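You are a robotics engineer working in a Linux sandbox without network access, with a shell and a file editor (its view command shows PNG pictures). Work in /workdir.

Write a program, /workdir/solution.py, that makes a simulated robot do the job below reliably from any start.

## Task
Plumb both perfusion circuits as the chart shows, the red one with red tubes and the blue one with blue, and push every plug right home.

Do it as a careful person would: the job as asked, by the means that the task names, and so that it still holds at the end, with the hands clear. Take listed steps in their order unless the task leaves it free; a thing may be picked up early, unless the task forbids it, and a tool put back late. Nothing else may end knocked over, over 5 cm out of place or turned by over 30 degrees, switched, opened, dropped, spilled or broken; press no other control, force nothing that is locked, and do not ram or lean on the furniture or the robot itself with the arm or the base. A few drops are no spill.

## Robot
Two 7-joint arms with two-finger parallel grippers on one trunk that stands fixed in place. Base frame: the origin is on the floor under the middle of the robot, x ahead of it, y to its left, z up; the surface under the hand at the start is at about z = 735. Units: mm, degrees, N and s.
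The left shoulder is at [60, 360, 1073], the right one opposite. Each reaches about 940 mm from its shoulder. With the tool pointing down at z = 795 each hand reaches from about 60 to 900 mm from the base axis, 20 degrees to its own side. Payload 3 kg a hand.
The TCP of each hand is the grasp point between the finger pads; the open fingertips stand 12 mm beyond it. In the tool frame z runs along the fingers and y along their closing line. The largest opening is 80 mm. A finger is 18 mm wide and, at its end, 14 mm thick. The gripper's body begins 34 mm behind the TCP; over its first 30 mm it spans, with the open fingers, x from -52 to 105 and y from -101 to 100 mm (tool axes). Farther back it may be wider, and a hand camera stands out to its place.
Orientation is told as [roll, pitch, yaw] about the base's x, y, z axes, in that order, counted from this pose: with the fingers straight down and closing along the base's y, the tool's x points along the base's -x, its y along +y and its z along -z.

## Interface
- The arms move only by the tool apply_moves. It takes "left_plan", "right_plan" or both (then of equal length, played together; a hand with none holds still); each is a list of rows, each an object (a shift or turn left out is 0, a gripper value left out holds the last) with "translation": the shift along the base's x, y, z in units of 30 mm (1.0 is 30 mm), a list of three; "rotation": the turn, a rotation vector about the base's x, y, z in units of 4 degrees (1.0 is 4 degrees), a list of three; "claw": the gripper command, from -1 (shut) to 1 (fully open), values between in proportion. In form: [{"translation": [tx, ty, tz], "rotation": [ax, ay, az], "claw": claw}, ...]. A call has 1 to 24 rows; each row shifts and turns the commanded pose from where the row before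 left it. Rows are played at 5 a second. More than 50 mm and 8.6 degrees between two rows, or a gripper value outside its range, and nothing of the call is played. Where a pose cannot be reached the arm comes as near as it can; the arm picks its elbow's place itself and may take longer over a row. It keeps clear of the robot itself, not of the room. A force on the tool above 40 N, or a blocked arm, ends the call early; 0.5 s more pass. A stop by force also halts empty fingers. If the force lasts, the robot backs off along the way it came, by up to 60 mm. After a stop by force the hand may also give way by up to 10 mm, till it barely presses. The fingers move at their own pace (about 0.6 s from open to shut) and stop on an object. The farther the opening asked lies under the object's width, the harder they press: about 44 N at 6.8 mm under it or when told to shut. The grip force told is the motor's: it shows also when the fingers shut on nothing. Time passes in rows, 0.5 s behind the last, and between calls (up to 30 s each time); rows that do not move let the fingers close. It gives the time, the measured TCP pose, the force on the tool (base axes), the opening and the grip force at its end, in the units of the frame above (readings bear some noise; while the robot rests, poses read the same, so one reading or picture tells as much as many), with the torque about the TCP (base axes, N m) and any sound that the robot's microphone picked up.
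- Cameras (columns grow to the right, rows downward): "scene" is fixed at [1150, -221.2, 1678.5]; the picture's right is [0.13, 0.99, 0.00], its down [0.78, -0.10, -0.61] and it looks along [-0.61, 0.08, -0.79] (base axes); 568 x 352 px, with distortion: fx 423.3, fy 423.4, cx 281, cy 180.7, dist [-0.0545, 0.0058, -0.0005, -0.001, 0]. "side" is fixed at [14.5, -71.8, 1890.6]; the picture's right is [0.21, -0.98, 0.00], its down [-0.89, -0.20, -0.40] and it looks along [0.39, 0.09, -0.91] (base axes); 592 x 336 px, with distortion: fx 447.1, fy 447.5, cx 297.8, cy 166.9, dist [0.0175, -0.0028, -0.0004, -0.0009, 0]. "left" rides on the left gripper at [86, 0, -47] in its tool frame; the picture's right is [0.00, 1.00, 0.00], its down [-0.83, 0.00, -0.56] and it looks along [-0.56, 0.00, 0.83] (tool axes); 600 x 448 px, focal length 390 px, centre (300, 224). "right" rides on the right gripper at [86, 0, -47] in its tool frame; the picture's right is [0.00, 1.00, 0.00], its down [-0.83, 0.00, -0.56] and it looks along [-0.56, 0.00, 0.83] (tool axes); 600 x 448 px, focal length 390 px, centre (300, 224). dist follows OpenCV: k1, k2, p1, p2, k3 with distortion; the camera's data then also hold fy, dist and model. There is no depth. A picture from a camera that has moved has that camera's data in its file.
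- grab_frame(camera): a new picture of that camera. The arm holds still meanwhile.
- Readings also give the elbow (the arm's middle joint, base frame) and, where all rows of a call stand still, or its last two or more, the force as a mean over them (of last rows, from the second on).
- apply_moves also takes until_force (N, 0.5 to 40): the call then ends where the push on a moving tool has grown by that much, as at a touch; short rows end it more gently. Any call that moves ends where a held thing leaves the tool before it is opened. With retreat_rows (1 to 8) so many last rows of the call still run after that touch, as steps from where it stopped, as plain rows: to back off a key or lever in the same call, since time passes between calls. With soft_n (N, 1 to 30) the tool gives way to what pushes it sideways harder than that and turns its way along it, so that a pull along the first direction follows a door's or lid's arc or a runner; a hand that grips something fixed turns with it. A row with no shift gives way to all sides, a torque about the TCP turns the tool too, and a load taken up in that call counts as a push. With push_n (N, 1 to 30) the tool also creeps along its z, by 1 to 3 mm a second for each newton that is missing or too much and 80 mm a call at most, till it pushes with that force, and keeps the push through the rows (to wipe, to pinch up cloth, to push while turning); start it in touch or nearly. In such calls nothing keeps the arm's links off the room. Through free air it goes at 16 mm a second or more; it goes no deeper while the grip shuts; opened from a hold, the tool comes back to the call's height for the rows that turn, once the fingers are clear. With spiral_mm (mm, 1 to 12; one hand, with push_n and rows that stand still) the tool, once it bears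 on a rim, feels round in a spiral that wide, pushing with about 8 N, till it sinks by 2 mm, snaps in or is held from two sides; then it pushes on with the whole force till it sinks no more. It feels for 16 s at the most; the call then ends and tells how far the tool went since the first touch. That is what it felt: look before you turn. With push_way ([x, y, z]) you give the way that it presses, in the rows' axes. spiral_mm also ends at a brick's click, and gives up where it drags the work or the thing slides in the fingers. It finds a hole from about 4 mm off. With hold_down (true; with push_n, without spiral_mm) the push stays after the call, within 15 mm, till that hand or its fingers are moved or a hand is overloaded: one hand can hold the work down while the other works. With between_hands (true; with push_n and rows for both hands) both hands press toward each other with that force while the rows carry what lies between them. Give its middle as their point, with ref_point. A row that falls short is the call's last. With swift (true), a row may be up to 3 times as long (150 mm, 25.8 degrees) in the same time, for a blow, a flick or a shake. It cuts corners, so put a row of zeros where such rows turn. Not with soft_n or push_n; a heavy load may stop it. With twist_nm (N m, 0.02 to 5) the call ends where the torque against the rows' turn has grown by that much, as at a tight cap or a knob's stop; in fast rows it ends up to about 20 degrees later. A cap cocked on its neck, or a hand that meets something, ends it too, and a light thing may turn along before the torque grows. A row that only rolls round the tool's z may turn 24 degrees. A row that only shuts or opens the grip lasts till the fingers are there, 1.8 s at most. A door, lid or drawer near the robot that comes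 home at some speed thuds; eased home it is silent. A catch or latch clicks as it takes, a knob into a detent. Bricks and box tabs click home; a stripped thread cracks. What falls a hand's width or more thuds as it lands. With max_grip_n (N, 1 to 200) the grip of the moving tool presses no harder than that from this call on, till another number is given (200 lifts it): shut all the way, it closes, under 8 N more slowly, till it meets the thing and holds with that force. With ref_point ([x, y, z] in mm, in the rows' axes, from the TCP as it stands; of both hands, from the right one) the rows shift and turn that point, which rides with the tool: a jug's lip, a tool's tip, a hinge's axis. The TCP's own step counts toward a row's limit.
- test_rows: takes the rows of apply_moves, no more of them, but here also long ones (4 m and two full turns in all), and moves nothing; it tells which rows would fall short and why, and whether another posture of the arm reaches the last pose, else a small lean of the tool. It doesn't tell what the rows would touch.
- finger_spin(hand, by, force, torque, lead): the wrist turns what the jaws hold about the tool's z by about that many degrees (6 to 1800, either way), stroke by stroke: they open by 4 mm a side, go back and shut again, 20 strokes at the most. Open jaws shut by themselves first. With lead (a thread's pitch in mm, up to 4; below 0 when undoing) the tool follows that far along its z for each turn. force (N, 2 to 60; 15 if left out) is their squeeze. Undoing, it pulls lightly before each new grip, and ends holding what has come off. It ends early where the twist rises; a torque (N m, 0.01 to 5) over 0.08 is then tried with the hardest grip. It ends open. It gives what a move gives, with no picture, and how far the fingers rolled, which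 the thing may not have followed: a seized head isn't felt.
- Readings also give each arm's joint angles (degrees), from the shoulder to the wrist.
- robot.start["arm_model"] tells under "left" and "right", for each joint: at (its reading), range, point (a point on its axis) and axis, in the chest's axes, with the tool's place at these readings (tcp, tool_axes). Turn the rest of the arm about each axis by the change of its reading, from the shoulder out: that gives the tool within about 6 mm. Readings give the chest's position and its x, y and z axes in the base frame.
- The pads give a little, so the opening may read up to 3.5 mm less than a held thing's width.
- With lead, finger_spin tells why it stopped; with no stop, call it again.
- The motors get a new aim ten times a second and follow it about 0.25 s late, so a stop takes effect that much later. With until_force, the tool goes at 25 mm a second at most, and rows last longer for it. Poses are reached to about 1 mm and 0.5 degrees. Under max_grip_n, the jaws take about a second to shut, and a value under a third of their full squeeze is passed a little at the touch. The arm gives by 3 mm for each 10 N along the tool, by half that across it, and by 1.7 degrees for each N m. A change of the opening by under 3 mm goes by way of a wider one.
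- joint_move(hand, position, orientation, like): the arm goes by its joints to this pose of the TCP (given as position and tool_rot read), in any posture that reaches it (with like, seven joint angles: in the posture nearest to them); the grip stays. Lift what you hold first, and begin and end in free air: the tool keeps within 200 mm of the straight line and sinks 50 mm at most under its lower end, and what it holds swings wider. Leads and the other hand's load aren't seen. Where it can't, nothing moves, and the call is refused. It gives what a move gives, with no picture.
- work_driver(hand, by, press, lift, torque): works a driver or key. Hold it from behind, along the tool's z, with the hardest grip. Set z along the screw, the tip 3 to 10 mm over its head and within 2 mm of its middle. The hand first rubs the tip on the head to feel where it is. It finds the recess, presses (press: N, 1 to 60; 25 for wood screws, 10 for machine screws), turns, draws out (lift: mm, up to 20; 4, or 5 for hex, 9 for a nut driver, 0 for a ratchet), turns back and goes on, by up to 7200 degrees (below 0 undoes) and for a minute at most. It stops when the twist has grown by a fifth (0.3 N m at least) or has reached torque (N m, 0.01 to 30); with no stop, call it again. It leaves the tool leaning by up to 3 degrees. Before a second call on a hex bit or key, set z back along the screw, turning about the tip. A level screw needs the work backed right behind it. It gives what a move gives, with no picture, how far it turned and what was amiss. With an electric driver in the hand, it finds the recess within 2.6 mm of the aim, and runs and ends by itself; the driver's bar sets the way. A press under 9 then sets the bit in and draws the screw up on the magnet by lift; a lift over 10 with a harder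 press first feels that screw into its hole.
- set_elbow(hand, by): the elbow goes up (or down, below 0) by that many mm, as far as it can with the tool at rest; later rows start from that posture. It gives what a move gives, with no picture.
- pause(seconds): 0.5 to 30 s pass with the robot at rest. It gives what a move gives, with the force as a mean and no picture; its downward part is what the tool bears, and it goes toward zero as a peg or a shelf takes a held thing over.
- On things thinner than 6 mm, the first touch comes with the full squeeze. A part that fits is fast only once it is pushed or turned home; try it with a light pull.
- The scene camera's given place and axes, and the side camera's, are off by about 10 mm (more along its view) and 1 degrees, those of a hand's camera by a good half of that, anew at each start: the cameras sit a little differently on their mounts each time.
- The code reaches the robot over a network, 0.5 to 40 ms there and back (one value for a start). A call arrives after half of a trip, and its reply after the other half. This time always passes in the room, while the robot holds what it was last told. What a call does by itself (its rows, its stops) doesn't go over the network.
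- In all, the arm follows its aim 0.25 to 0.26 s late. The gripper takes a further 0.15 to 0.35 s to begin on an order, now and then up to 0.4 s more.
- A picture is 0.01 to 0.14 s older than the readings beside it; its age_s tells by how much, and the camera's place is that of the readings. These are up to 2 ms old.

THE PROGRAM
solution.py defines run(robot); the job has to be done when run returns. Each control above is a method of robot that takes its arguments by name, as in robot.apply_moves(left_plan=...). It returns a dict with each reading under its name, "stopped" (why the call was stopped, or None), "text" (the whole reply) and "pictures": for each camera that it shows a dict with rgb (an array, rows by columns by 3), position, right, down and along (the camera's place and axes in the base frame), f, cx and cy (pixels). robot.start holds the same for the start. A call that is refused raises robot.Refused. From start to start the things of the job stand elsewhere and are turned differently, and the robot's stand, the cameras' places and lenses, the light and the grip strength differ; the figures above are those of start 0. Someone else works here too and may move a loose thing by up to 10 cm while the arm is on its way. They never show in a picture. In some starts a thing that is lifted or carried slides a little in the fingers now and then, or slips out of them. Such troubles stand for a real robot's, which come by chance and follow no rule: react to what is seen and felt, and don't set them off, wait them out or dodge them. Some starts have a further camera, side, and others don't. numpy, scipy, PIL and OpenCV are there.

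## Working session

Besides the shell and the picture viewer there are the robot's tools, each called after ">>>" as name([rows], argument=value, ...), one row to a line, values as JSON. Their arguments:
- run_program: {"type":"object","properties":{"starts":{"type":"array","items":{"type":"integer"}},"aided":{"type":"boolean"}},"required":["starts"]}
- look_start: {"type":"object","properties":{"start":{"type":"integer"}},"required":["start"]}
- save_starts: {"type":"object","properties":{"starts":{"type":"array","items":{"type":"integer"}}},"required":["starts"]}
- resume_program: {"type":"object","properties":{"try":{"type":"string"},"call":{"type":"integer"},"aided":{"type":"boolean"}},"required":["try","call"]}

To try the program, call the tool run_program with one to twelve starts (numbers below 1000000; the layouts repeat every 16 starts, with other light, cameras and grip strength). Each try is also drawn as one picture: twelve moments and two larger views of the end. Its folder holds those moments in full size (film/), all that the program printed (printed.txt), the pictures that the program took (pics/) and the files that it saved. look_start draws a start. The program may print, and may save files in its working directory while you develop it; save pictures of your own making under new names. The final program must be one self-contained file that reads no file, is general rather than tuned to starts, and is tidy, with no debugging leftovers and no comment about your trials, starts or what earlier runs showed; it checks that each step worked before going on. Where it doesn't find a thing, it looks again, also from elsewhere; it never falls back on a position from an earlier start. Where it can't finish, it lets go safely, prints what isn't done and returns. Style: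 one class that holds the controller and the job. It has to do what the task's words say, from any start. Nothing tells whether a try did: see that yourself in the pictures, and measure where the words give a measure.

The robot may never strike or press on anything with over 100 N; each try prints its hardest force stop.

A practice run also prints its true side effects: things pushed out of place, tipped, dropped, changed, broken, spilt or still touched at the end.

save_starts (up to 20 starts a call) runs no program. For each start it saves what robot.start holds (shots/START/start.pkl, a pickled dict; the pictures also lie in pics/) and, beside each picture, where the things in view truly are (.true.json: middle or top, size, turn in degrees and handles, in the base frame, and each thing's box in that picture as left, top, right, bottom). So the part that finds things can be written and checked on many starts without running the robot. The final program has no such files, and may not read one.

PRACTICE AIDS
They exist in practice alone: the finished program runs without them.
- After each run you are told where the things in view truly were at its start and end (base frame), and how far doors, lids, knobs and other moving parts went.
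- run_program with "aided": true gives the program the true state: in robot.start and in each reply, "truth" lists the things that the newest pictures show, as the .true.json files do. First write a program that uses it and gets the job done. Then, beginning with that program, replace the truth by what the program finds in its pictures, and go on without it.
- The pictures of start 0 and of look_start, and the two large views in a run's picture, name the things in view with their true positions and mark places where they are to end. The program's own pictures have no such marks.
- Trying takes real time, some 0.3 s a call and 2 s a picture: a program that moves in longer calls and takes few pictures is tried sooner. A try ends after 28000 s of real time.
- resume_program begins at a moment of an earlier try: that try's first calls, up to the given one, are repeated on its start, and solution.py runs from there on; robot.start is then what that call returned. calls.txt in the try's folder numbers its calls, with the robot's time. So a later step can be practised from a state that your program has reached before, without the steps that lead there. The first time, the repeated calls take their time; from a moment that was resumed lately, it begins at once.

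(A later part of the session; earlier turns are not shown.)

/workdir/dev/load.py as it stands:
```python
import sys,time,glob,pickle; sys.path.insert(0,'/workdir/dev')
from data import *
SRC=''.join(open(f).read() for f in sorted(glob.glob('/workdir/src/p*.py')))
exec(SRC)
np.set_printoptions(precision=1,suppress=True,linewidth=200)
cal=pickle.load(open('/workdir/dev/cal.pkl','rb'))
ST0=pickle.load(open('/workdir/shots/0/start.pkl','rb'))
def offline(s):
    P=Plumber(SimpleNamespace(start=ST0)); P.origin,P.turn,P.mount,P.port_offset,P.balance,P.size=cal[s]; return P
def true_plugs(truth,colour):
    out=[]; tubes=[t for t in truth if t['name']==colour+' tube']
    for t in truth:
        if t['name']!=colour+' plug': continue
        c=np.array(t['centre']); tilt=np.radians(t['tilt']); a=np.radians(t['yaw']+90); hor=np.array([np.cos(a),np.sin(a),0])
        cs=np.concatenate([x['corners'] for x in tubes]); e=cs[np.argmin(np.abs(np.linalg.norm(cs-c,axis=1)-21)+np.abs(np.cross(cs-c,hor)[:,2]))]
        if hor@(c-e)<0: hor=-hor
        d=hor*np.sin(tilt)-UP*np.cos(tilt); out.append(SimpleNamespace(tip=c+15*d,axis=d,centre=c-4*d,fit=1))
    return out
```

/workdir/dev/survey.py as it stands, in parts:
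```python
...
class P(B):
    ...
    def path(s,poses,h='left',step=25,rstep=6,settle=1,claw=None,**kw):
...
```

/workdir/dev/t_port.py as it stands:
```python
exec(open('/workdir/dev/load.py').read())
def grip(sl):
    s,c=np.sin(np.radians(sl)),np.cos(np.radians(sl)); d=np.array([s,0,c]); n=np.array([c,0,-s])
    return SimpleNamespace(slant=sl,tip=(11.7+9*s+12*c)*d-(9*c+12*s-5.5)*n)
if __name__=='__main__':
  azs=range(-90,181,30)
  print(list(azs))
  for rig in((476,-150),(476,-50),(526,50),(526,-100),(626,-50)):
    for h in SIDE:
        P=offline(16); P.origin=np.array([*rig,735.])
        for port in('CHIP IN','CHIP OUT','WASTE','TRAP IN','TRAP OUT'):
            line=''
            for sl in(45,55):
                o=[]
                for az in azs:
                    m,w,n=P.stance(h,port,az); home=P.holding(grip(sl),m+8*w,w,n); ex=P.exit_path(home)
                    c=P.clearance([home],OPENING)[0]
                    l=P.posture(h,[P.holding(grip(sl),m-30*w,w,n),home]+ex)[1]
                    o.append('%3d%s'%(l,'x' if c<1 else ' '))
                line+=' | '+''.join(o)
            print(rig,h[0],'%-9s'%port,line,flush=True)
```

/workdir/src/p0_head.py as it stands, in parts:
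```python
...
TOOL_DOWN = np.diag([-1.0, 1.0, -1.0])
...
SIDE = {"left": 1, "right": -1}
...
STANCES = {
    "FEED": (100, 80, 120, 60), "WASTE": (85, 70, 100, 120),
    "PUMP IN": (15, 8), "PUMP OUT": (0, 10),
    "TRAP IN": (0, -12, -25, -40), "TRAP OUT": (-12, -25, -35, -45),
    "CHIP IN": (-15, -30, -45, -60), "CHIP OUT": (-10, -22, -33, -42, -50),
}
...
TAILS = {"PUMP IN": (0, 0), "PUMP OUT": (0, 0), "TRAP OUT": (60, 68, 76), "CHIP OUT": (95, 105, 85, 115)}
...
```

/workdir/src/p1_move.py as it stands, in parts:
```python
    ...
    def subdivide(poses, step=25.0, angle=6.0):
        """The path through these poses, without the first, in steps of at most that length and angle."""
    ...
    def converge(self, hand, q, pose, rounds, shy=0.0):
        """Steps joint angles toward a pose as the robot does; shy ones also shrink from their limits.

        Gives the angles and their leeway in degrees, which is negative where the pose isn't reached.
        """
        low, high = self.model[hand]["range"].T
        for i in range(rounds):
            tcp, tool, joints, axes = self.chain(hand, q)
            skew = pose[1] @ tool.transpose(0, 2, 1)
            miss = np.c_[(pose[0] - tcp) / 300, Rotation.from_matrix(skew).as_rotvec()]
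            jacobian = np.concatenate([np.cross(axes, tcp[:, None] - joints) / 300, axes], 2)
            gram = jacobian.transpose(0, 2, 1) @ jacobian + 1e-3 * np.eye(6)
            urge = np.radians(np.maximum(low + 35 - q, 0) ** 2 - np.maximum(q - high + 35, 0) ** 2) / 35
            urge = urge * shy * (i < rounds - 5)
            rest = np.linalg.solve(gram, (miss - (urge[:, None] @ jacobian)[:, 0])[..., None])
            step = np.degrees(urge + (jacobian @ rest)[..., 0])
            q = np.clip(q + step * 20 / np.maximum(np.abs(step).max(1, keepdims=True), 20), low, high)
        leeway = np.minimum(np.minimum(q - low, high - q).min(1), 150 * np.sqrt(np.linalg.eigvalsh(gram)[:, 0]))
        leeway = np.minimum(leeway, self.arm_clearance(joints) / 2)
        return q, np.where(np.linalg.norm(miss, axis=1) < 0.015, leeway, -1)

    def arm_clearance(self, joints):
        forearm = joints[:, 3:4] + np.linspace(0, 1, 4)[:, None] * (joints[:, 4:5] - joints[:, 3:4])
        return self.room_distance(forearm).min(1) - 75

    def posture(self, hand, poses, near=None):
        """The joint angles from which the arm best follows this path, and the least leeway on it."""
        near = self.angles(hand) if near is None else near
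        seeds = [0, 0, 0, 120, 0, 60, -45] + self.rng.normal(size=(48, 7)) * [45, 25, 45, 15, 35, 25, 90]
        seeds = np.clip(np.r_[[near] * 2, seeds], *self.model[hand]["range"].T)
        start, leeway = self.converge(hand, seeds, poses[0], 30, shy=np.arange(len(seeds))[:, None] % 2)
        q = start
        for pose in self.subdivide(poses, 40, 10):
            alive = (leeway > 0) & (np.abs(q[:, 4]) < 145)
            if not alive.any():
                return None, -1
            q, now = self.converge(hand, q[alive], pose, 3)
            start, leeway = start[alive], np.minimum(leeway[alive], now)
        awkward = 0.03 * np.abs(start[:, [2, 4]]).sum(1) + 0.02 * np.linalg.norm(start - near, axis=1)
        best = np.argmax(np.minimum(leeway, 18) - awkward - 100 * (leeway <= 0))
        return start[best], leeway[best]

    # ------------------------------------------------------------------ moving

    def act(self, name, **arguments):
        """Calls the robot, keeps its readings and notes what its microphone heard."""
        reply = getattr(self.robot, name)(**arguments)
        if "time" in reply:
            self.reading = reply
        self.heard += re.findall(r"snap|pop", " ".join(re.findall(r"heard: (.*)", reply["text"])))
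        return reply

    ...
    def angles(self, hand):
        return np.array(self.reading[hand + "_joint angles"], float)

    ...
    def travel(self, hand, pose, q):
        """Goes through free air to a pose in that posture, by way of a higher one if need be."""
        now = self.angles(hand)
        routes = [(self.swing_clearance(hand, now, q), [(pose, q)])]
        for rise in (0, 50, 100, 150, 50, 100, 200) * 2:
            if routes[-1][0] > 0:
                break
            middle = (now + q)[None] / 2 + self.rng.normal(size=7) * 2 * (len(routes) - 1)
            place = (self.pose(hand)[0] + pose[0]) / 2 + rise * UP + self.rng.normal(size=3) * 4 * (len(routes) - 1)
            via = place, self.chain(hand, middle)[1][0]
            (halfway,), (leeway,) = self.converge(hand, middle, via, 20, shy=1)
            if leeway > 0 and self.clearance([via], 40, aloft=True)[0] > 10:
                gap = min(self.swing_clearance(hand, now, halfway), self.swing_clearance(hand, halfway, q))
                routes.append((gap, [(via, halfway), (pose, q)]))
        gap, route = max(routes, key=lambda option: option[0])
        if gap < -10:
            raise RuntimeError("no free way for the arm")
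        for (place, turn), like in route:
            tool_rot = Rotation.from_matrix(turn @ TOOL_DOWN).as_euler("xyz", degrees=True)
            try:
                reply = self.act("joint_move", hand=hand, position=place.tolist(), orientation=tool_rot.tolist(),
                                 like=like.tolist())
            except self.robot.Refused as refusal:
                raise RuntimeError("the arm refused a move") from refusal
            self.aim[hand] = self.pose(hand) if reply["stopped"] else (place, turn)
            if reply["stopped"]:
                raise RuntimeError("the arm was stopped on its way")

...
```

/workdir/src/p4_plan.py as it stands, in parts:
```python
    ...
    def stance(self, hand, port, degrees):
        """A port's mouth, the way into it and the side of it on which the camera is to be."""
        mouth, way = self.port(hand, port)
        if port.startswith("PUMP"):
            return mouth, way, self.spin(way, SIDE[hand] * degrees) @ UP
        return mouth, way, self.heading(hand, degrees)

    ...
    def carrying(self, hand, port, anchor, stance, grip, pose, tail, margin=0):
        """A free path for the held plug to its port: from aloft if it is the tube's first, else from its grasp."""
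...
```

```bash
cd /workdir && python3 - <<'EOF'
s=open('/workdir/src/p1_move.py').read()
a=s.index('    def posture('); b=s.index('    # ------------------------------------------------------------------ moving')
s=s[:a]+'''    def postures(self, hand, before, guided=(), after=(), as_is=False):
        """How the arm best follows a path, from any posture or from the present one; None if it cannot.

        On the guided stretch the joints are told where to go; before and after it the robot moves them least.
        Gives the first joint angles, the guided poses with theirs, and the least leeway on the way.
        """
        now = self.angles(hand)
        seeds = [0, 0, 0, 120, 0, 60, -45] + self.rng.normal(size=(0 if as_is else 48, 7)) * [55, 35, 55, 15, 45, 25, 90]
        seeds = np.clip(np.r_[[now] * 2, seeds], *self.model[hand]["range"].T)
        q, leeway = self.converge(hand, seeds, before[0], 30, np.arange(len(seeds))[:, None] % 2 * (not as_is))
        track = q[:, None]
        waypoints = self.subdivide([before[-1], *guided], 70, 14)
        legs = ((self.subdivide(before, 40, 10), 0), (waypoints, 0.25),
                (self.subdivide([[*before, *guided][-1], *after], 40, 10), 0))
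        for pose, shy in [(pose, shy) for poses, shy in legs for pose in poses]:
            track, leeway = track[leeway > 0], leeway[leeway > 0]
            if not len(track):
                return None
            q, here = self.converge(hand, track[:, -1], pose, 6 if shy else 3, shy)
            jerk = np.abs(q - track[:, -1]).max(1)
            track, leeway = np.concatenate([track, q[:, None]], 1), np.min([leeway, here, 45 - jerk], axis=0)
        awkward = 0.03 * np.abs(track[:, 0, [2, 4]]).sum(1) + 0.02 * np.linalg.norm(track[:, 0] - now, axis=1)
        best = np.argmax(np.minimum(leeway, 18) - awkward - 100 * (leeway <= 0))
        if leeway[best] <= 0:
            return None
        return SimpleNamespace(start=track[best, 0], leeway=leeway[best],
                               waypoints=list(zip(waypoints, track[best, 1 + len(legs[0][0]):])))

'''+s[b:]
s=s.replace("urge * shy * (i < rounds - 5)","urge * shy * (i < rounds - 3)")
s=s.replace('''        leeway = np.minimum(leeway, self.arm_clearance(joints) / 2)
''','''        leeway = np.min([leeway, self.arm_clearance(joints) / 2, 155 - np.abs(q[:, 4])], axis=0)
''')
a=s.index('        for (place, turn), like in route:')
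s=s[:a]+'''        self.guide(hand, route)

    def guide(self, hand, waypoints):
        """Moves the arm by its joints through these poses, each in its posture."""
        for (place, turn), like in waypoints:
            tool_rot = Rotation.from_matrix(turn @ TOOL_DOWN).as_euler("xyz", degrees=True)
            try:
                reply = self.act("joint_move", hand=hand, position=place.tolist(), orientation=tool_rot.tolist(),
                                 like=like.tolist())
            except self.robot.Refused as refusal:
                raise RuntimeError("the arm refused a move") from refusal
            self.aim[hand] = self.pose(hand) if reply["stopped"] else (place, turn)
            if reply["stopped"]:
                raise RuntimeError("the arm was stopped on its way")

    def go(self, hand, pose):
        """Goes through free air to a pose in whichever posture suits it; False if it is out of reach."""
        arm = self.postures(hand, [pose])
        if arm:
            self.travel(hand, pose, arm.start)
        return arm is not None
'''
open('/workdir/src/p1_move.py','w').write(s)
EOF
cat > dev/t_port2.py <<'EOF'
exec(open('/workdir/dev/t_port.py').read().split("if __name__")[0])
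for rig in((476,-150),(476,-50),(526,50),(526,-150),(576,0),(626,-100)):
    for h in SIDE:
        P=offline(16); P.origin=np.array([*rig,735.]); line=''
        for port,seated in(('TRAP OUT',['TRAP IN']),('CHIP OUT',['CHIP IN'])):
            P.seated={(h,p) for p in seated}; line+=' | '+port
            for tail in TAILS[port]:
                line+=' :'
                for az in STANCES[port][:3]:
                    r=P.carrying(h,port,None,P.stance(h,port,az),grip(45),None,tail)
                    if r is None: line+='  x'; continue
                    a=P.postures(h,r.path[:1],r.path[1:],r.leaving)
                    line+='%3d'%(a.leeway if a else -1)
        print(rig,h[0],line,flush=True)
EOF
python3 dev/t_port2.py
```

```text
(476, -150) l  | TRAP OUT :  2  2  x : 10 10  x : 17 16  x | CHIP OUT : 19 20 21 : 17 19 22 : 22 21 19 : 19 18 18
(476, -150) r  | TRAP OUT :  7 10  x :  7 10  x :  7 10  x | CHIP OUT : -1 -1 -1 : -1 -1 -1 : -1 -1 -1 : -1 -1 -1
(476, -50) l  | TRAP OUT : 13 12  x : 19 19  x : 18 22  x | CHIP OUT : 10 14 15 : 11 15 16 : 10 12 12 : 11 15 18
(476, -50) r  | TRAP OUT : 17 18  x : 17 18  x : 17 18  x | CHIP OUT : -1  0  5 : -1  0  5 : -1  0  4 : -1  0  5
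(526, 50) l  | TRAP OUT : 17 22  x : 18 20  x : 21 18  x | CHIP OUT :  4  7 11 :  4  7 11 :  4  7 11 :  4  7 11
(526, 50) r  | TRAP OUT : 14 14  x : 18 19  x : 19 22  x | CHIP OUT : 16 19 17 : 16 17 19 : 16 19 18 : 16 17 18
(526, -150) l  | TRAP OUT :  5  4  x : 12 12  x : 18 17  x | CHIP OUT : 23 22 21 : 18 18 23 : 22 20 22 : 27 25 27
(526, -150) r  | TRAP OUT : 15 17  x : 15 17  x : 15 17  x | CHIP OUT : -1 -1  0 : -1 -1  0 : -1 -1  0 : -1 -1  0
(576, 0) l  | TRAP OUT : 18 18  x : 18 21  x : 18 19  x | CHIP OUT : 16 19 22 : 16 17 19 : 15 19 18 : 16 17 19
(576, 0) r  | TRAP OUT : 18 18  x : 20 21  x : 18 18  x | CHIP OUT : 16 19 22 : 16 17 19 : 15 19 18 : 16 17 19
(626, -100) l  | TRAP OUT : 11 10  x : 15 16  x : 18 18  x | CHIP OUT : 18 24 19 : 20 16 21 : 19 19 19 : 21 23 21
(626, -100) r  | TRAP OUT : 19 18  x : 18 22  x : 19 20  x | CHIP OUT : 12 15 16 : 12 17 17 : 13 16 16 : 13 15 17
```

```bash
cd /workdir && ls . dev src && cat dev/build.sh && wc -l src/*.py && cat src/p0_head.py src/p1_move.py
```

```text
.:
__pycache__
dev
pics
runs
shots
solution.py
src
start0
v

dev:
ba0.py
base.py
build.sh
cal.pkl
data.py
exp1.py
g.py
he0.npy
ikfit.py
kin.py
load.py
mk_plugs.py
mont.py
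ortho0.py
plugs.pkl
proto.py
rig0.py
rigs.json
survey.py
t_cal.py
t_cal2.py
t_cal3.py
t_chart.py
t_grasp.py
t_grasp2.py
t_ik.py
t_plan.py
t_plug.py
t_port.py
t_port2.py
t_port3.py
t_x.py
t_zoom.py
wrap.py

src:
p0_head.py
p1_move.py
p2_see.py
p3_plug.py
p4_plan.py
p5_job.py
#!/bin/bash
cd /workdir; cat src/p*.py > solution.py
if [ "$1" != clean ]; then cat dev/wrap.py >> solution.py; [ -n "$1" ] && sed -i "s#^RESUME = None#RESUME = '$1'#" solution.py; fi
python3 -m py_compile solution.py && wc -l solution.py
  101 src/p0_head.py
  204 src/p1_move.py
  138 src/p2_see.py
  125 src/p3_plug.py
  169 src/p4_plan.py
  197 src/p5_job.py
  934 total
"""Plumbs the red and the blue perfusion circuit, each with the arm on its side.

Places on the rig are given as (u, v, z): u away from the robot, v from the rig's middle line
out to the circuit's own side, z above the plate's foot. Headings are in degrees: 0 points at
the robot, 90 outward and 180 at the chart. A plug is told by its tip and its axis, which points
the way it goes in. A pose is a pair of the TCP's place and the tool's axes.
"""
import re
import time
from itertools import product
from types import SimpleNamespace

import cv2
import numpy as np
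from scipy.ndimage import map_coordinates, maximum_filter
from scipy.optimize import least_squares
from scipy.spatial.transform import Rotation

UP = np.array([0.0, 0.0, 1.0])
TOOL_DOWN = np.diag([-1.0, 1.0, -1.0])
TABLE = 735.0
SIDE = {"left": 1, "right": -1}
COLOUR = {"left": "red", "right": "blue"}

PORTS = {
    "FEED": (109.5, 185, 88), "WASTE": (-20.7, 185, 88),
    "PUMP IN": (83.6, 89, 50), "PUMP OUT": (83.6, 41, 50),
    "TRAP IN": (-30.8, 30, 50.2), "TRAP OUT": (-30.8, 74, 50.2),
    "CHIP IN": (-115.8, 90, 42.2), "CHIP OUT": (-115.8, 146, 42.2),
}
LINKS = [("PUMP IN", "FEED"), ("PUMP OUT", "TRAP IN"), ("TRAP OUT", "CHIP IN"), ("CHIP OUT", "WASTE")]
# The sides on which the hand may stand at a port, best first; at the pump, its roll about the plug.
STANCES = {
    "FEED": (100, 80, 120, 60), "WASTE": (85, 70, 100, 120),
    "PUMP IN": (15, 8), "PUMP OUT": (0, 10),
    "TRAP IN": (0, -12, -25, -40), "TRAP OUT": (-12, -25, -35, -45),
    "CHIP IN": (-15, -30, -45, -60), "CHIP OUT": (-10, -22, -33, -42, -50),
}
# The heading along which a tube's free end is laid down while its first plug goes in.
TAILS = {"PUMP IN": (0, 0), "PUMP OUT": (0, 0), "TRAP OUT": (60, 68, 76), "CHIP OUT": (95, 105, 85, 115)}
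SLANTS = (45, 50, 40, 55, 62, 70, 80)
# Where a hand camera looks: a place on the rig, and the distance, heading and tilt from which it does.
RIG_OUTLOOKS = (
    [((-20, 60, 50), 330, 0, 25), ((10, 90, 50), 260, -30, 48), ((-10, 110, 50), 260, 90, 40),
     ((-10, 110, 50), 250, 160, 10)],
    [((60, 140, 60), 280, 90, 15), ((-60, 110, 50), 280, -60, 20), ((50, 70, 50), 300, 10, 45)],
    [((0, 100, 50), 380, 120, 25), ((0, 100, 50), 380, -20, 35), ((0, 100, 50), 320, 60, 30)],
)
TABLE_OUTLOOKS = [((-40, 320, 0), 400, 0, 14), ((0, 370, 0), 400, 45, 25), ((100, 340, 0), 400, 100, 15)]
BLOCKS = [(-155, 157, -222, 222, 8), (-140, -92, 73, 163, 21), (-128, -103, 81, 156, 42),
          (-50, -16, 15, 90, 50), (83.6, 148, 19, 112, 78)]
DRUMS = [(109.5, 185, 20, 88), (-20.7, 185, 20, 88), (109.5, 185, 25, 65), (-20.7, 185, 25, 65), (122, 65, 24, 89)]
CAMERA_AT = np.array([86.0, 0.0, -47.0])
CAMERA_ALONG = np.array([-0.56, 0.0, 0.83])
CAMERA_TILT = 34.0
FINGER_ROW = 375
BODY_RADIUS, BODY_HALF, TIP_AHEAD = 6.7, 11.0, 19.0
NOZZLE, PLUG_LENGTH, TUBE_LENGTH = 8.0, 38.0, 220.0
OPENING, HOVER, CARRY_HEIGHT, ENOUGH_LEEWAY = 24.0, 12.0, 1080.0, 10.0


class Plumber:
    """The controller of both arms and the plumbing job."""

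    def __init__(self, robot):
        self.robot = robot
        self.reading = robot.start
        self.model = {hand: {name: np.array(value, float) for name, value in model.items()}
                      for hand, model in robot.start["arm_model"].items() if hand in SIDE}
        self.rng = np.random.default_rng(0)
        self.origin = np.array([550.0, 0.0, TABLE])
        self.turn = np.eye(3)
        self.size = 1.0
        self.mount = {hand: np.zeros(6) for hand in SIDE}
        self.balance = {}
        self.probes = self.plug_probes()
        self.aim = {hand: self.pose(hand) for hand in SIDE}
        self.heard = []
        self.seated = set()
        self.port_offset = {key: np.zeros(3) for key in product(SIDE, PORTS)}

    @staticmethod
    def unit(v):
        return v / np.maximum(np.linalg.norm(v, axis=-1, keepdims=True), 1e-9)

    def place(self, hand, uvz):
        """Base coordinates of a place on the side of this hand's circuit."""
        return self.origin + (np.asarray(uvz, float) * [1, SIDE[hand], 1]) @ self.turn.T

    def local(self, hand, point):
        return (point - self.origin) @ self.turn * [1, SIDE[hand], 1]

    def heading(self, hand, degrees):
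        a = np.radians(degrees)
        return self.turn @ [-np.cos(a), SIDE[hand] * np.sin(a), 0]

    def port(self, hand, name):
        """The middle of a port's mouth and the way into it."""
        way = self.turn[:, 0] if name.startswith("PUMP") else -UP
        return self.place(hand, self.size * np.array(PORTS[name])) + self.port_offset[hand, name], way


    # ------------------------------------------------------------------ the arms' geometry

    @staticmethod
    def spin(axis, degrees):
        return Rotation.from_rotvec(np.radians(degrees) * axis).as_matrix()

    @staticmethod
    def tool_axes(axis, side, slant):
        """The tool that holds a plug of this axis at a slant to its fingers, with the camera on that side."""
        a = np.radians(slant)
        x, z = np.sin(a) * axis + np.cos(a) * side, np.cos(a) * axis - np.sin(a) * side
        return np.stack([x, np.cross(z, x), z], 1)

    @staticmethod
    def subdivide(poses, step=25.0, angle=6.0):
        """The path through these poses, without the first, in steps of at most that length and angle."""
        path = []
        for (p0, r0), (p1, r1) in zip(poses, poses[1:]):
            turn = Rotation.from_matrix(r1 @ r0.T).as_rotvec()
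            count = int(max(np.linalg.norm(p1 - p0) / step, np.degrees(np.linalg.norm(turn)) / angle)) + 1
            shares = np.arange(1, count + 1)[:, None] / count
            path += zip(p0 + shares * (p1 - p0), Rotation.from_rotvec(shares * turn).as_matrix() @ r0)
        return path

    @staticmethod
    def hand_shape(opening):
        """Balls (x, y, z, radius) that outline the fingers, the gripper, its camera and the wrist."""
        balls = [(x * (9 + (12 - z) / 25), side * (opening / 2 + y * (14 + (12 - z) / 4)), z, (12 - z) / 25)
                 for x, side, y, z in product((-1, 1), (-1, 1), (0, 1), (12, 2, -10, -22, -34))]
        balls += [(side * x, y, z, 13) for side, y in product((-1, 1), range(-90, 91, 15))
                  for x, z in ((12, -45), (12, -68), (21, -100) if abs(y) < 50 else (12, -90))]
        balls += [(-44, y, z, 11) for y, z in product((-10, 10), (-58, -79))]
        balls += [(x, y, z, 5) for y, (x, z) in product((-15, 0, 15), ((97, -53), (113, -75), (93, -88), (77, -66)))]
        balls += [(60, 0, -88, 14), (0, 70, -132, 25)] + [(0, 0, z, 52) for z in (-150, -200, -250)]
        return np.array(balls)

    def room_distance(self, points, aloft=False):
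        """Signed distance to all that an arm must not touch; aloft, also to wherever tubes may be."""
        u, v, z = np.moveaxis((points - self.origin) @ self.turn, -1, 0)
        chart = np.max([0.87 * (168 + 0.57 * z - u), np.abs(v) - 360, z - 275, 22 - z], axis=0)
        surroundings = np.minimum(v + 655, np.maximum(655 - v, z - 200))
        arm_feet = np.maximum(np.hypot(points[..., 0] - 60, np.abs(points[..., 1]) - 360) - 75, z - 400)
        distance = np.min([chart, surroundings, arm_feet], axis=0)
        if aloft:
            arches = 175 if self.seated else 100
            return np.min([distance, z - 40, np.max([np.abs(u) - 170, np.abs(v) - 240, z - arches], axis=0)], axis=0)
        for key in self.seated:
            mouth, way = self.port(*key)
            spine = mouth + np.clip((points - mouth) @ way, -30, 0)[..., None] * way
            distance = np.minimum(distance, np.linalg.norm(points - spine, axis=-1) - BODY_RADIUS - 1)
        return np.minimum(distance, self.rig_distance(points))

    def clearance(self, poses, opening, aloft=False):
        """How far the hand stays from the room at each of these poses."""
        balls = self.hand_shape(opening)
        places, turns = map(np.array, zip(*poses))
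        points = places[:, None] + balls[:, :3] @ turns.transpose(0, 2, 1)
        return (self.room_distance(points, aloft) - balls[:, 3]).min(1)

    def chain(self, hand, q):
        """For a batch of joint angles: the TCP, the tool's axes, and each joint's place and axis."""
        model, chest = self.model[hand], np.array(self.reading["chest position"])
        turn, shift, joints, axes = np.tile(np.eye(3), (len(q), 1, 1)), chest, [], []
        for point, axis, angle in zip(model["point"], self.unit(model["axis"]), (q - model["at"]).T):
            joints.append(turn @ point + shift)
            axes.append(turn @ axis)
            turn = turn @ Rotation.from_rotvec(np.radians(angle)[:, None] * axis).as_matrix()
            shift = joints[-1] - turn @ point
        return turn @ model["tcp"] + shift, turn @ model["tool_axes"].T, np.stack(joints, 1), np.stack(axes, 1)

    def converge(self, hand, q, pose, rounds, shy=0.0):
        """Steps joint angles toward a pose as the robot does; shy ones also shrink from their limits.

        Gives the angles and their leeway in degrees, which is negative where the pose isn't reached.
        """
        low, high = self.model[hand]["range"].T
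        for i in range(rounds):
            tcp, tool, joints, axes = self.chain(hand, q)
            skew = pose[1] @ tool.transpose(0, 2, 1)
            miss = np.c_[(pose[0] - tcp) / 300, Rotation.from_matrix(skew).as_rotvec()]
            jacobian = np.concatenate([np.cross(axes, tcp[:, None] - joints) / 300, axes], 2)
            gram = jacobian.transpose(0, 2, 1) @ jacobian + 1e-3 * np.eye(6)
            urge = np.radians(np.maximum(low + 35 - q, 0) ** 2 - np.maximum(q - high + 35, 0) ** 2) / 35
            urge = urge * shy * (i < rounds - 3)
            rest = np.linalg.solve(gram, (miss - (urge[:, None] @ jacobian)[:, 0])[..., None])
            step = np.degrees(urge + (jacobian @ rest)[..., 0])
            q = np.clip(q + step * 20 / np.maximum(np.abs(step).max(1, keepdims=True), 20), low, high)
        leeway = np.minimum(np.minimum(q - low, high - q).min(1), 150 * np.sqrt(np.linalg.eigvalsh(gram)[:, 0]))
        leeway = np.min([leeway, self.arm_clearance(joints) / 2, 155 - np.abs(q[:, 4])], axis=0)
        return q, np.where(np.linalg.norm(miss, axis=1) < 0.015, leeway, -1)

    def arm_clearance(self, joints):
        forearm = joints[:, 3:4] + np.linspace(0, 1, 4)[:, None] * (joints[:, 4:5] - joints[:, 3:4])
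        return self.room_distance(forearm).min(1) - 75

    def postures(self, hand, before, guided=(), after=(), as_is=False):
        """How the arm best follows a path, from any posture or from the present one; None if it cannot.

        On the guided stretch the joints are told where to go; before and after it the robot moves them least.
        Gives the first joint angles, the guided poses with theirs, and the least leeway on the way.
        """
        now = self.angles(hand)
        seeds = [0, 0, 0, 120, 0, 60, -45] + self.rng.normal(size=(0 if as_is else 48, 7)) * [55, 35, 55, 15, 45, 25, 90]
        seeds = np.clip(np.r_[[now] * 2, seeds], *self.model[hand]["range"].T)
        q, leeway = self.converge(hand, seeds, before[0], 30, np.arange(len(seeds))[:, None] % 2 * (not as_is))
        track = q[:, None]
        waypoints = self.subdivide([before[-1], *guided], 70, 14)
        legs = ((self.subdivide(before, 40, 10), 0), (waypoints, 0.25),
                (self.subdivide([[*before, *guided][-1], *after], 40, 10), 0))
        for pose, shy in [(pose, shy) for poses, shy in legs for pose in poses]:
            track, leeway = track[leeway > 0], leeway[leeway > 0]
            if not len(track):
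                return None
            q, here = self.converge(hand, track[:, -1], pose, 6 if shy else 3, shy)
            jerk = np.abs(q - track[:, -1]).max(1)
            track, leeway = np.concatenate([track, q[:, None]], 1), np.min([leeway, here, 45 - jerk], axis=0)
        awkward = 0.03 * np.abs(track[:, 0, [2, 4]]).sum(1) + 0.02 * np.linalg.norm(track[:, 0] - now, axis=1)
        best = np.argmax(np.minimum(leeway, 18) - awkward - 100 * (leeway <= 0))
        if leeway[best] <= 0:
            return None
        return SimpleNamespace(start=track[best, 0], leeway=leeway[best],
                               waypoints=list(zip(waypoints, track[best, 1 + len(legs[0][0]):])))

    # ------------------------------------------------------------------ moving

    def act(self, name, **arguments):
        """Calls the robot, keeps its readings and notes what its microphone heard."""
        reply = getattr(self.robot, name)(**arguments)
        if "time" in reply:
            self.reading = reply
        self.heard += re.findall(r"snap|pop", " ".join(re.findall(r"heard: (.*)", reply["text"])))
        return reply

    def pose(self, hand):
        turn = Rotation.from_euler("xyz", self.reading[hand + "_tool_rot"], degrees=True).as_matrix()
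        return np.array(self.reading[hand + "_position"], float), turn @ TOOL_DOWN

    def angles(self, hand):
        return np.array(self.reading[hand + "_joint angles"], float)

    def set_claw(self, hand, opening):
        self.act("apply_moves", **{hand + "_plan": [{"claw": opening / 40 - 1}]})
        return self.reading[hand + "_grip_width"]

    def follow(self, hand, poses, step=25.0, **options):
        """Moves the tool straight from pose to pose; True if it arrives."""
        path = [self.aim[hand]] + self.subdivide([self.aim[hand]] + poses, step)
        rows = [{"translation": ((p1 - p0) / 30).tolist(),
                 "rotation": (Rotation.from_matrix(r1 @ r0.T).as_rotvec(degrees=True) / 4).tolist()}
                for (p0, r0), (p1, r1) in zip(path, path[1:])] + [{}]
        stopped = any(self.act("apply_moves", **{hand + "_plan": rows[i:i + 24]}, **options)["stopped"]
                      for i in range(0, len(rows), 24))
        arrived = not stopped and np.linalg.norm(self.pose(hand)[0] - path[-1][0]) < 6
        self.aim[hand] = path[-1] if arrived else self.pose(hand)
        return arrived

    def swing_clearance(self, hand, start, end):
        """How far the arm stays from the room and the tubes while its joints go straight between two postures."""
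        tcp, tool, joints, _ = self.chain(hand, np.linspace(start, end, 15))
        hand_gap = self.clearance(zip(tcp, tool), 40, aloft=True)
        sag = tcp[:, 2].min() - min(tcp[0, 2], tcp[-1, 2])
        stray = np.linalg.norm(tcp - np.linspace(tcp[0], tcp[-1], len(tcp)), axis=1).max()
        return min(hand_gap.min() - min(hand_gap[0], hand_gap[-1], 10) + 3, self.arm_clearance(joints).min(),
                   sag + 40, 180 - stray)

    def travel(self, hand, pose, q):
        """Goes through free air to a pose in that posture, by way of a higher one if need be."""
        now = self.angles(hand)
        routes = [(self.swing_clearance(hand, now, q), [(pose, q)])]
        for rise in (0, 50, 100, 150, 50, 100, 200) * 2:
            if routes[-1][0] > 0:
                break
            middle = (now + q)[None] / 2 + self.rng.normal(size=7) * 2 * (len(routes) - 1)
            place = (self.pose(hand)[0] + pose[0]) / 2 + rise * UP + self.rng.normal(size=3) * 4 * (len(routes) - 1)
            via = place, self.chain(hand, middle)[1][0]
            (halfway,), (leeway,) = self.converge(hand, middle, via, 20, shy=1)
            if leeway > 0 and self.clearance([via], 40, aloft=True)[0] > 10:
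                gap = min(self.swing_clearance(hand, now, halfway), self.swing_clearance(hand, halfway, q))
                routes.append((gap, [(via, halfway), (pose, q)]))
        gap, route = max(routes, key=lambda option: option[0])
        if gap < -10:
            raise RuntimeError("no free way for the arm")
        self.guide(hand, route)

    def guide(self, hand, waypoints):
        """Moves the arm by its joints through these poses, each in its posture."""
        for (place, turn), like in waypoints:
            tool_rot = Rotation.from_matrix(turn @ TOOL_DOWN).as_euler("xyz", degrees=True)
            try:
                reply = self.act("joint_move", hand=hand, position=place.tolist(), orientation=tool_rot.tolist(),
                                 like=like.tolist())
            except self.robot.Refused as refusal:
                raise RuntimeError("the arm refused a move") from refusal
            self.aim[hand] = self.pose(hand) if reply["stopped"] else (place, turn)
            if reply["stopped"]:
                raise RuntimeError("the arm was stopped on its way")

    def go(self, hand, pose):
        """Goes through free air to a pose in whichever posture suits it; False if it is out of reach."""
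        arm = self.postures(hand, [pose])
        if arm:
            self.travel(hand, pose, arm.start)
        return arm is not None
```

```bash
cd /workdir && cat src/p2_see.py src/p3_plug.py
```

```text
    # ------------------------------------------------------------------ pictures

    def view(self, camera, picture):
        """A picture with its brightness and with how red and how blue each pixel is."""
        rgb = picture["rgb"].astype(np.float32) + 6
        if camera not in self.balance:
            grey = np.median((rgb / rgb.mean(2, keepdims=True))[rgb.min(2) > 60], axis=0)
            self.balance[camera] = (1 / grey).astype(np.float32)
        r, g, b = (rgb * self.balance[camera]).transpose(2, 0, 1)
        tint = {"red": np.clip((0.85 - np.maximum(g, b) / r) / 0.38, 0, 1),
                "blue": np.clip((0.85 - r / b) / 0.35, 0, 1) * (b > g)}
        return SimpleNamespace(
            camera=camera, value=rgb.max(2), tint=tint, eye=np.array(picture["position"], float),
            axes=np.stack([picture["right"], picture["down"], picture["along"]], 1),
            f=picture["f"], centre=np.array([picture["cx"], picture["cy"]]),
            k1=picture["dist"][0] if "dist" in picture else 0.0)

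    def optics(self, view):
        """Where the camera truly was, and its axes."""
        mount = self.mount.get(view.camera, np.zeros(6))
        return view.eye + view.axes @ mount[:3], view.axes @ Rotation.from_rotvec(mount[3:]).as_matrix()

    def project(self, view, points):
        eye, axes = self.optics(view)
        q = (points - eye) @ axes
        xy = q[..., :2] / np.maximum(q[..., 2:], 1.0)
        if view.k1:
            xy = xy * (1 + view.k1 * np.minimum((xy ** 2).sum(-1, keepdims=True), 1))
        return xy * view.f + view.centre

    def sample(self, view, image, points):
        pixel = self.project(view, points)
        return map_coordinates(image, [pixel[..., 1], pixel[..., 0]], order=1)

    def in_frame(self, view, points, border=6):
        x, y = np.moveaxis(self.project(view, points), -1, 0)
        return (x > border) & (x < view.value.shape[1] - border) & (y > border) & (y < FINGER_ROW)

    # ------------------------------------------------------------------ the rig

    def match_rig(self, views):
        """Places the rig roughly, by its coloured caps, pump heads, traps and chip holders."""
        marks = [(u + 12 * np.cos(a), v + 12 * np.sin(a), 87)
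                 for u, v in ((109, 185), (-21, 185), (122, 65)) for a in np.arange(6) * np.pi / 3]
        marks += [(u, v, 50) for u in (-42, -22) for v in (22, 42, 62, 82)]
        marks += [(-134, v, 21) for v in (80, 100, 120, 140, 156)]

        def best(xs, ys, yaws, blur):
            grid = np.array(list(product(xs, ys, yaws)), float)
            turns = Rotation.from_rotvec(np.radians(grid[:, 2:]) * UP).as_matrix()
            score = 0
            for hand, view in product(SIDE, views):
                points = np.einsum("nij,mj->nmi", turns, np.array(marks) * [1, SIDE[hand], 1])
                points += np.c_[grid[:, :2], np.full(len(grid), TABLE)][:, None]
                tint = cv2.GaussianBlur(view.tint[COLOUR[hand]], (0, 0), blur * view.f / 500)
                score = score + self.sample(view, tint, points).mean(1)
            return grid[np.argmax(score)]

        x, y, yaw = best(range(350, 800, 15), range(-350, 351, 15), range(-30, 31, 6), 5)
        x, y, yaw = best(x + np.arange(-15, 16, 3), y + np.arange(-15, 16, 3), yaw + np.arange(-6, 7), 2)
        self.origin = np.array([x, y, TABLE])
        self.turn = Rotation.from_rotvec(np.radians(yaw) * UP).as_matrix()

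    def port_patch(self, view, key, reach):
        """The face round a port, seen square on: its points, brightness and likeness to a dark hole."""
        mouth, way = self.port(*key)
        if not self.in_frame(view, mouth) or self.unit(mouth - self.optics(view)[0]) @ way < 0.4:
            return None
        steps = np.arange(-reach - 6, reach + 6.1, 0.5)
        across = self.turn[:, 1]
        points = mouth + steps[:, None, None] * across + steps[None, :, None] * np.cross(way, across)
        value = self.sample(view, view.value, points)
        smooth = cv2.GaussianBlur(value, (0, 0), 1.6)
        ring = np.min([np.roll(smooth, (round(9 * np.cos(a)), round(9 * np.sin(a))), (0, 1))
                       for a in np.arange(12) * np.pi / 6], axis=0)
        hole = np.clip(1 - (smooth + 10) / (ring + 10), 0, 1)
        return points, value, np.pad(hole[12:-12, 12:-12], 12)

    def sight_ports(self, view, reach):
        """The pixels of the open ports that lie within reach (mm) of where they are expected."""
        patches = {key: self.port_patch(view, key, reach) for key in self.port_offset
                   if reach < 10 or not key[1].startswith("PUMP")}
        patches = {key: patch for key, patch in patches.items() if patch}
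        if not patches:
            return []
        votes = sum(maximum_filter(np.minimum(hole, 0.4), 13) for _, _, hole in patches.values())
        rows, columns = np.indices(votes.shape)
        i, j = np.unravel_index(np.argmax(cv2.GaussianBlur(votes, (0, 0), 3)), votes.shape)
        agreed = np.hypot(rows - i, columns - j) < 14
        sightings = []
        for key, (points, value, hole) in patches.items():
            i, j = np.unravel_index(np.argmax(hole * agreed), hole.shape)
            if hole[i, j] < 0.2:
                continue
            for _ in range(3):
                disc = np.hypot(rows - i, columns - j) < 8
                low, high = value[disc].min(), np.percentile(value[disc], 75)
                weight = np.clip((high - value) / (high - low + 1) - 0.35, 0, 0.3) * disc + 1e-9
                i, j = np.average(rows, weights=weight), np.average(columns, weights=weight)
            sightings.append((view, key, self.project(view, np.average(points.reshape(-1, 3), 0, weight.ravel()))))
        return sightings

    def adjust(self, sightings, port_slack):
        """Fits the rig's pose, the ports and both camera mounts; returns each sighting's miss in pixels."""
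        keys = list(self.port_offset)
        groups = {}
        for view, key, pixel in sightings:
            groups.setdefault(id(view), (view, [], []))
            groups[id(view)][1].append(key)
            groups[id(view)][2].append(pixel)
        slack = np.r_[1e3, 1e3, 1, 1, 0.01, np.tile([8, 8, 15, 0.02, 0.02, 0.02], 2), [port_slack] * 3 * len(keys)]

        def misses(x):
            self.origin = x[:3] + TABLE * UP
            self.turn = Rotation.from_rotvec(x[3] * UP).as_matrix()
            self.size = 1 + x[4]
            self.mount = dict(zip(SIDE, x[5:17].reshape(2, 6)))
            self.port_offset = dict(zip(keys, x[17:].reshape(-1, 3)))
            mouths = {key: self.port(*key)[0] for key in keys}
            return np.concatenate([self.project(view, np.array([mouths[key] for key in seen])) - pixels
                                   for view, seen, pixels in groups.values()])

        start = np.r_[self.origin - TABLE * UP, Rotation.from_matrix(self.turn).as_rotvec()[2], self.size - 1,
                      np.ravel(list(self.mount.values())), np.zeros(3 * len(keys))]
        fit = least_squares(lambda x: np.r_[misses(x).ravel() / 0.3, x / slack], start,
                            loss="soft_l1", x_scale=np.minimum(slack, 5), max_nfev=25)
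        return np.linalg.norm(misses(fit.x), axis=1)

    def calibrate(self, views):
        """Measures the ports and the camera mounts; True if every port was seen and all agrees."""
        for reach, port_slack in ((28, 0.05), (7, 0.05), (3, 0.15)):
            sightings = [s for view in views for s in self.sight_ports(view, reach)]
            if len(sightings) < 20:
                return False
            good = [s for s, miss in zip(sightings, self.adjust(sightings, port_slack)) if miss < 1]
        return (len(good) > 0.7 * len(sightings) and {key for _, key, _ in good} == set(self.port_offset)
                and all(sum(view.camera == hand for view, _, _ in good) >= 14 for hand in SIDE))

    # ------------------------------------------------------------------ plugs in pictures

    @staticmethod
    def plug_probes():
        """Pairs of points just inside and outside the coloured outline of a plug.

        Each row: along the axis, across it, round an end's rim as seen from behind and from ahead,
        a step toward the tip in the picture, and a weight that is positive where colour is due.
        """
        probes = []
        for step, inside in product((0.7, 2.2), (1, -1)):
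            for side in (1, -1):
                probes += [(t, side * (BODY_RADIUS - inside * step), 0, 0, 0, inside) for t in (-9, -5, 0, 5, 9)]
                probes.append((BODY_HALF, side * 4.4, 4.8, 4.0, -inside * step, 1.5 * inside))
                probes.append((-BODY_HALF, side * 4.8, -1.0, -4.4, inside * step, inside))
                probes.append((-23, side * (2.0 - inside * step), 0, 0, 0, inside))
            probes.append((BODY_HALF, 0, 6.5, -2.0, -inside * step, 1.5 * inside))
            probes.append((-BODY_HALF, 0, 3.5, -6.5, inside * step, 3 * inside))
            probes.append((-19, 0, 2.0, -2.5, -inside * step, 3 * inside))
        return np.array(probes)

    def plug_likeness(self, view, colour, centres, axes):
        """How well plugs with these body centres and axes match the picture, from -1 to 1."""
        along, across, rim_behind, rim_ahead, step, weight = self.probes.T[:, :, None]
        ray = self.unit(centres - self.optics(view)[0])
        side = self.unit(np.cross(ray, axes))
        from_behind = (ray * axes).sum(1)[:, None, None] > 0
        rim = np.where(from_behind, rim_behind, -rim_ahead)
        points = (centres[:, None] + along * axes[:, None] + across * side[:, None]
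                  + rim * np.cross(side, axes)[:, None] + step * np.cross(side, ray)[:, None])
        tint = self.sample(view, view.tint[colour], points)
        return (2 * tint - 1) @ weight[:, 0] / np.abs(weight).sum()

    def climb(self, score, start, spread, rounds=10):
        """Maximises a batched score by sampling ever closer round the best guesses."""
        mean, scatter = np.array(start, float), np.diag(spread)
        for _ in range(rounds):
            tries = mean + self.rng.normal(size=(160, len(scatter))) @ scatter
            tries[0] = mean
            best = tries[np.argsort(score(tries))[-20:]]
            scatter = (best - mean) / np.sqrt(len(best))
            mean = best.mean(0)
        return mean

    def fit_plug(self, views, colour, centre, axis=None):
        """The plug that best fits the pictures near this guess, or None if under two of them show the place."""
        views = [view for view in views if self.in_frame(view, centre, 18)]
        if len(views) < 2:
            return None

        def score(x):
            centres, axes = x[:, :3], self.unit(x[:, 3:])
            spine = centres[:, None] + np.array([[-7], [7], [TIP_AHEAD]]) * axes[:, None]
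            sunk = np.maximum([6.3, 6.3, 1] - self.rig_distance(spine), 0).max(1)
            return np.mean([self.plug_likeness(view, colour, centres, axes) for view in views], 0) - 0.08 * sunk

        if axis is None:
            axes = self.unit(self.rng.normal(size=(1500, 3)) * [1, 1, 0.5] - 0.2 * UP)
            tries = np.c_[centre + axes * self.rng.normal(0, 2.5, (len(axes), 1)), axes]
            tries = tries[np.argsort(-score(tries))]
            starts = [tries[0], tries[np.argmax(tries[:, 3:] @ tries[0, 3:] < 0.3)]]
        else:
            starts = [np.r_[centre, axis]]
        found = np.array([self.climb(score, x, [2, 2, 2, 0.2, 0.2, 0.3], 6) for x in starts])
        x = found[np.argmax(score(found))]
        x = self.climb(score, np.r_[x[:3], self.unit(x[3:])], [0.7, 0.7, 1, 0.08, 0.08, 0.15], 8)
        centre, axis = x[:3], self.unit(x[3:])
        fits = [self.plug_likeness(view, colour, centre[None], axis[None])[0] for view in views]
        return SimpleNamespace(centre=centre, axis=axis, tip=centre + TIP_AHEAD * axis,
                               fit=sorted(fits)[-2], last_fit=fits[-1])

    def find_plugs(self, views, colour):
        """All plugs of this colour that show in at least two of the pictures."""
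        thickness = []
        for view in views:
            mask = cv2.morphologyEx((view.tint[colour] > 0.5).astype(np.uint8), cv2.MORPH_CLOSE, np.ones((2, 2)))
            thickness.append(cv2.GaussianBlur(cv2.distanceTransform(mask, cv2.DIST_L2, 5), (0, 0), 1.5))

        def bodylike(view, depth_map, points):
            radius = self.sample(view, depth_map, points) * ((points - view.eye) @ view.axes[:, 2]) / view.f
            return np.clip(1 - np.abs(radius - 6.3) / 4.5, 0, 1)

        seeds = []
        heights = TABLE + np.arange(3, 110, 1.5)
        for view, depth_map in zip(views, thickness):
            eye, axes = self.optics(view)
            peaks = (depth_map >= maximum_filter(depth_map, 9)) & (depth_map > 2.5)
            for y, x in np.argwhere(peaks[:FINGER_ROW]):
                ray = axes @ np.r_[([x, y] - view.centre) / view.f, 1]
                if ray[2] > -0.2:
                    continue
                points = eye + ((heights - eye[2]) / ray[2])[:, None] * ray
                likeness = np.sort([bodylike(*pair, points) for pair in zip(views, thickness)], axis=0)
                merit = likeness.sum(0) * (likeness[-2] > 0.45) * (self.rig_distance(points) > 3.5)
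                tops = (merit > 0) & (merit >= maximum_filter(merit, 13))
                seeds += zip(merit[tops], points[tops])
        plugs, tried = [], []
        for _, point in sorted(seeds, key=lambda seed: -seed[0]):
            if len(tried) >= 60 or any(np.linalg.norm(point - other) < 6 for other in tried):
                continue
            tried.append(point)
            plug = self.fit_plug(views, colour, point)
            if plug and plug.fit > 0.42 and self.rig_distance(plug.centre) > 3.5:
                plugs.append(plug)
                tried.append(plug.centre)
        plugs.sort(key=lambda plug: -plug.fit)
        return [plug for i, plug in enumerate(plugs)
                if all(np.linalg.norm(plug.centre - other.centre) > 11 for other in plugs[:i])]

    def rig_distance(self, points):
        """Signed distance to the table, the rig's plate and the parts on it."""
        u, v, z = np.moveaxis((points - self.origin) @ self.turn, -1, 0)
        v = np.abs(v)

        def solid(outside, top):
            above = z - top
            return np.hypot(np.maximum(outside, 0), np.maximum(above, 0)) + np.minimum(np.maximum(outside, above), 0)

        distance = z
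        for u0, u1, v0, v1, top in BLOCKS:
            distance = np.minimum(distance, solid(np.max([u0 - u, u - u1, v0 - v, v - v1], axis=0), top))
        for u0, v0, radius, top in DRUMS:
            distance = np.minimum(distance, solid(np.hypot(u - u0, v - v0) - radius, top))
        return distance
```

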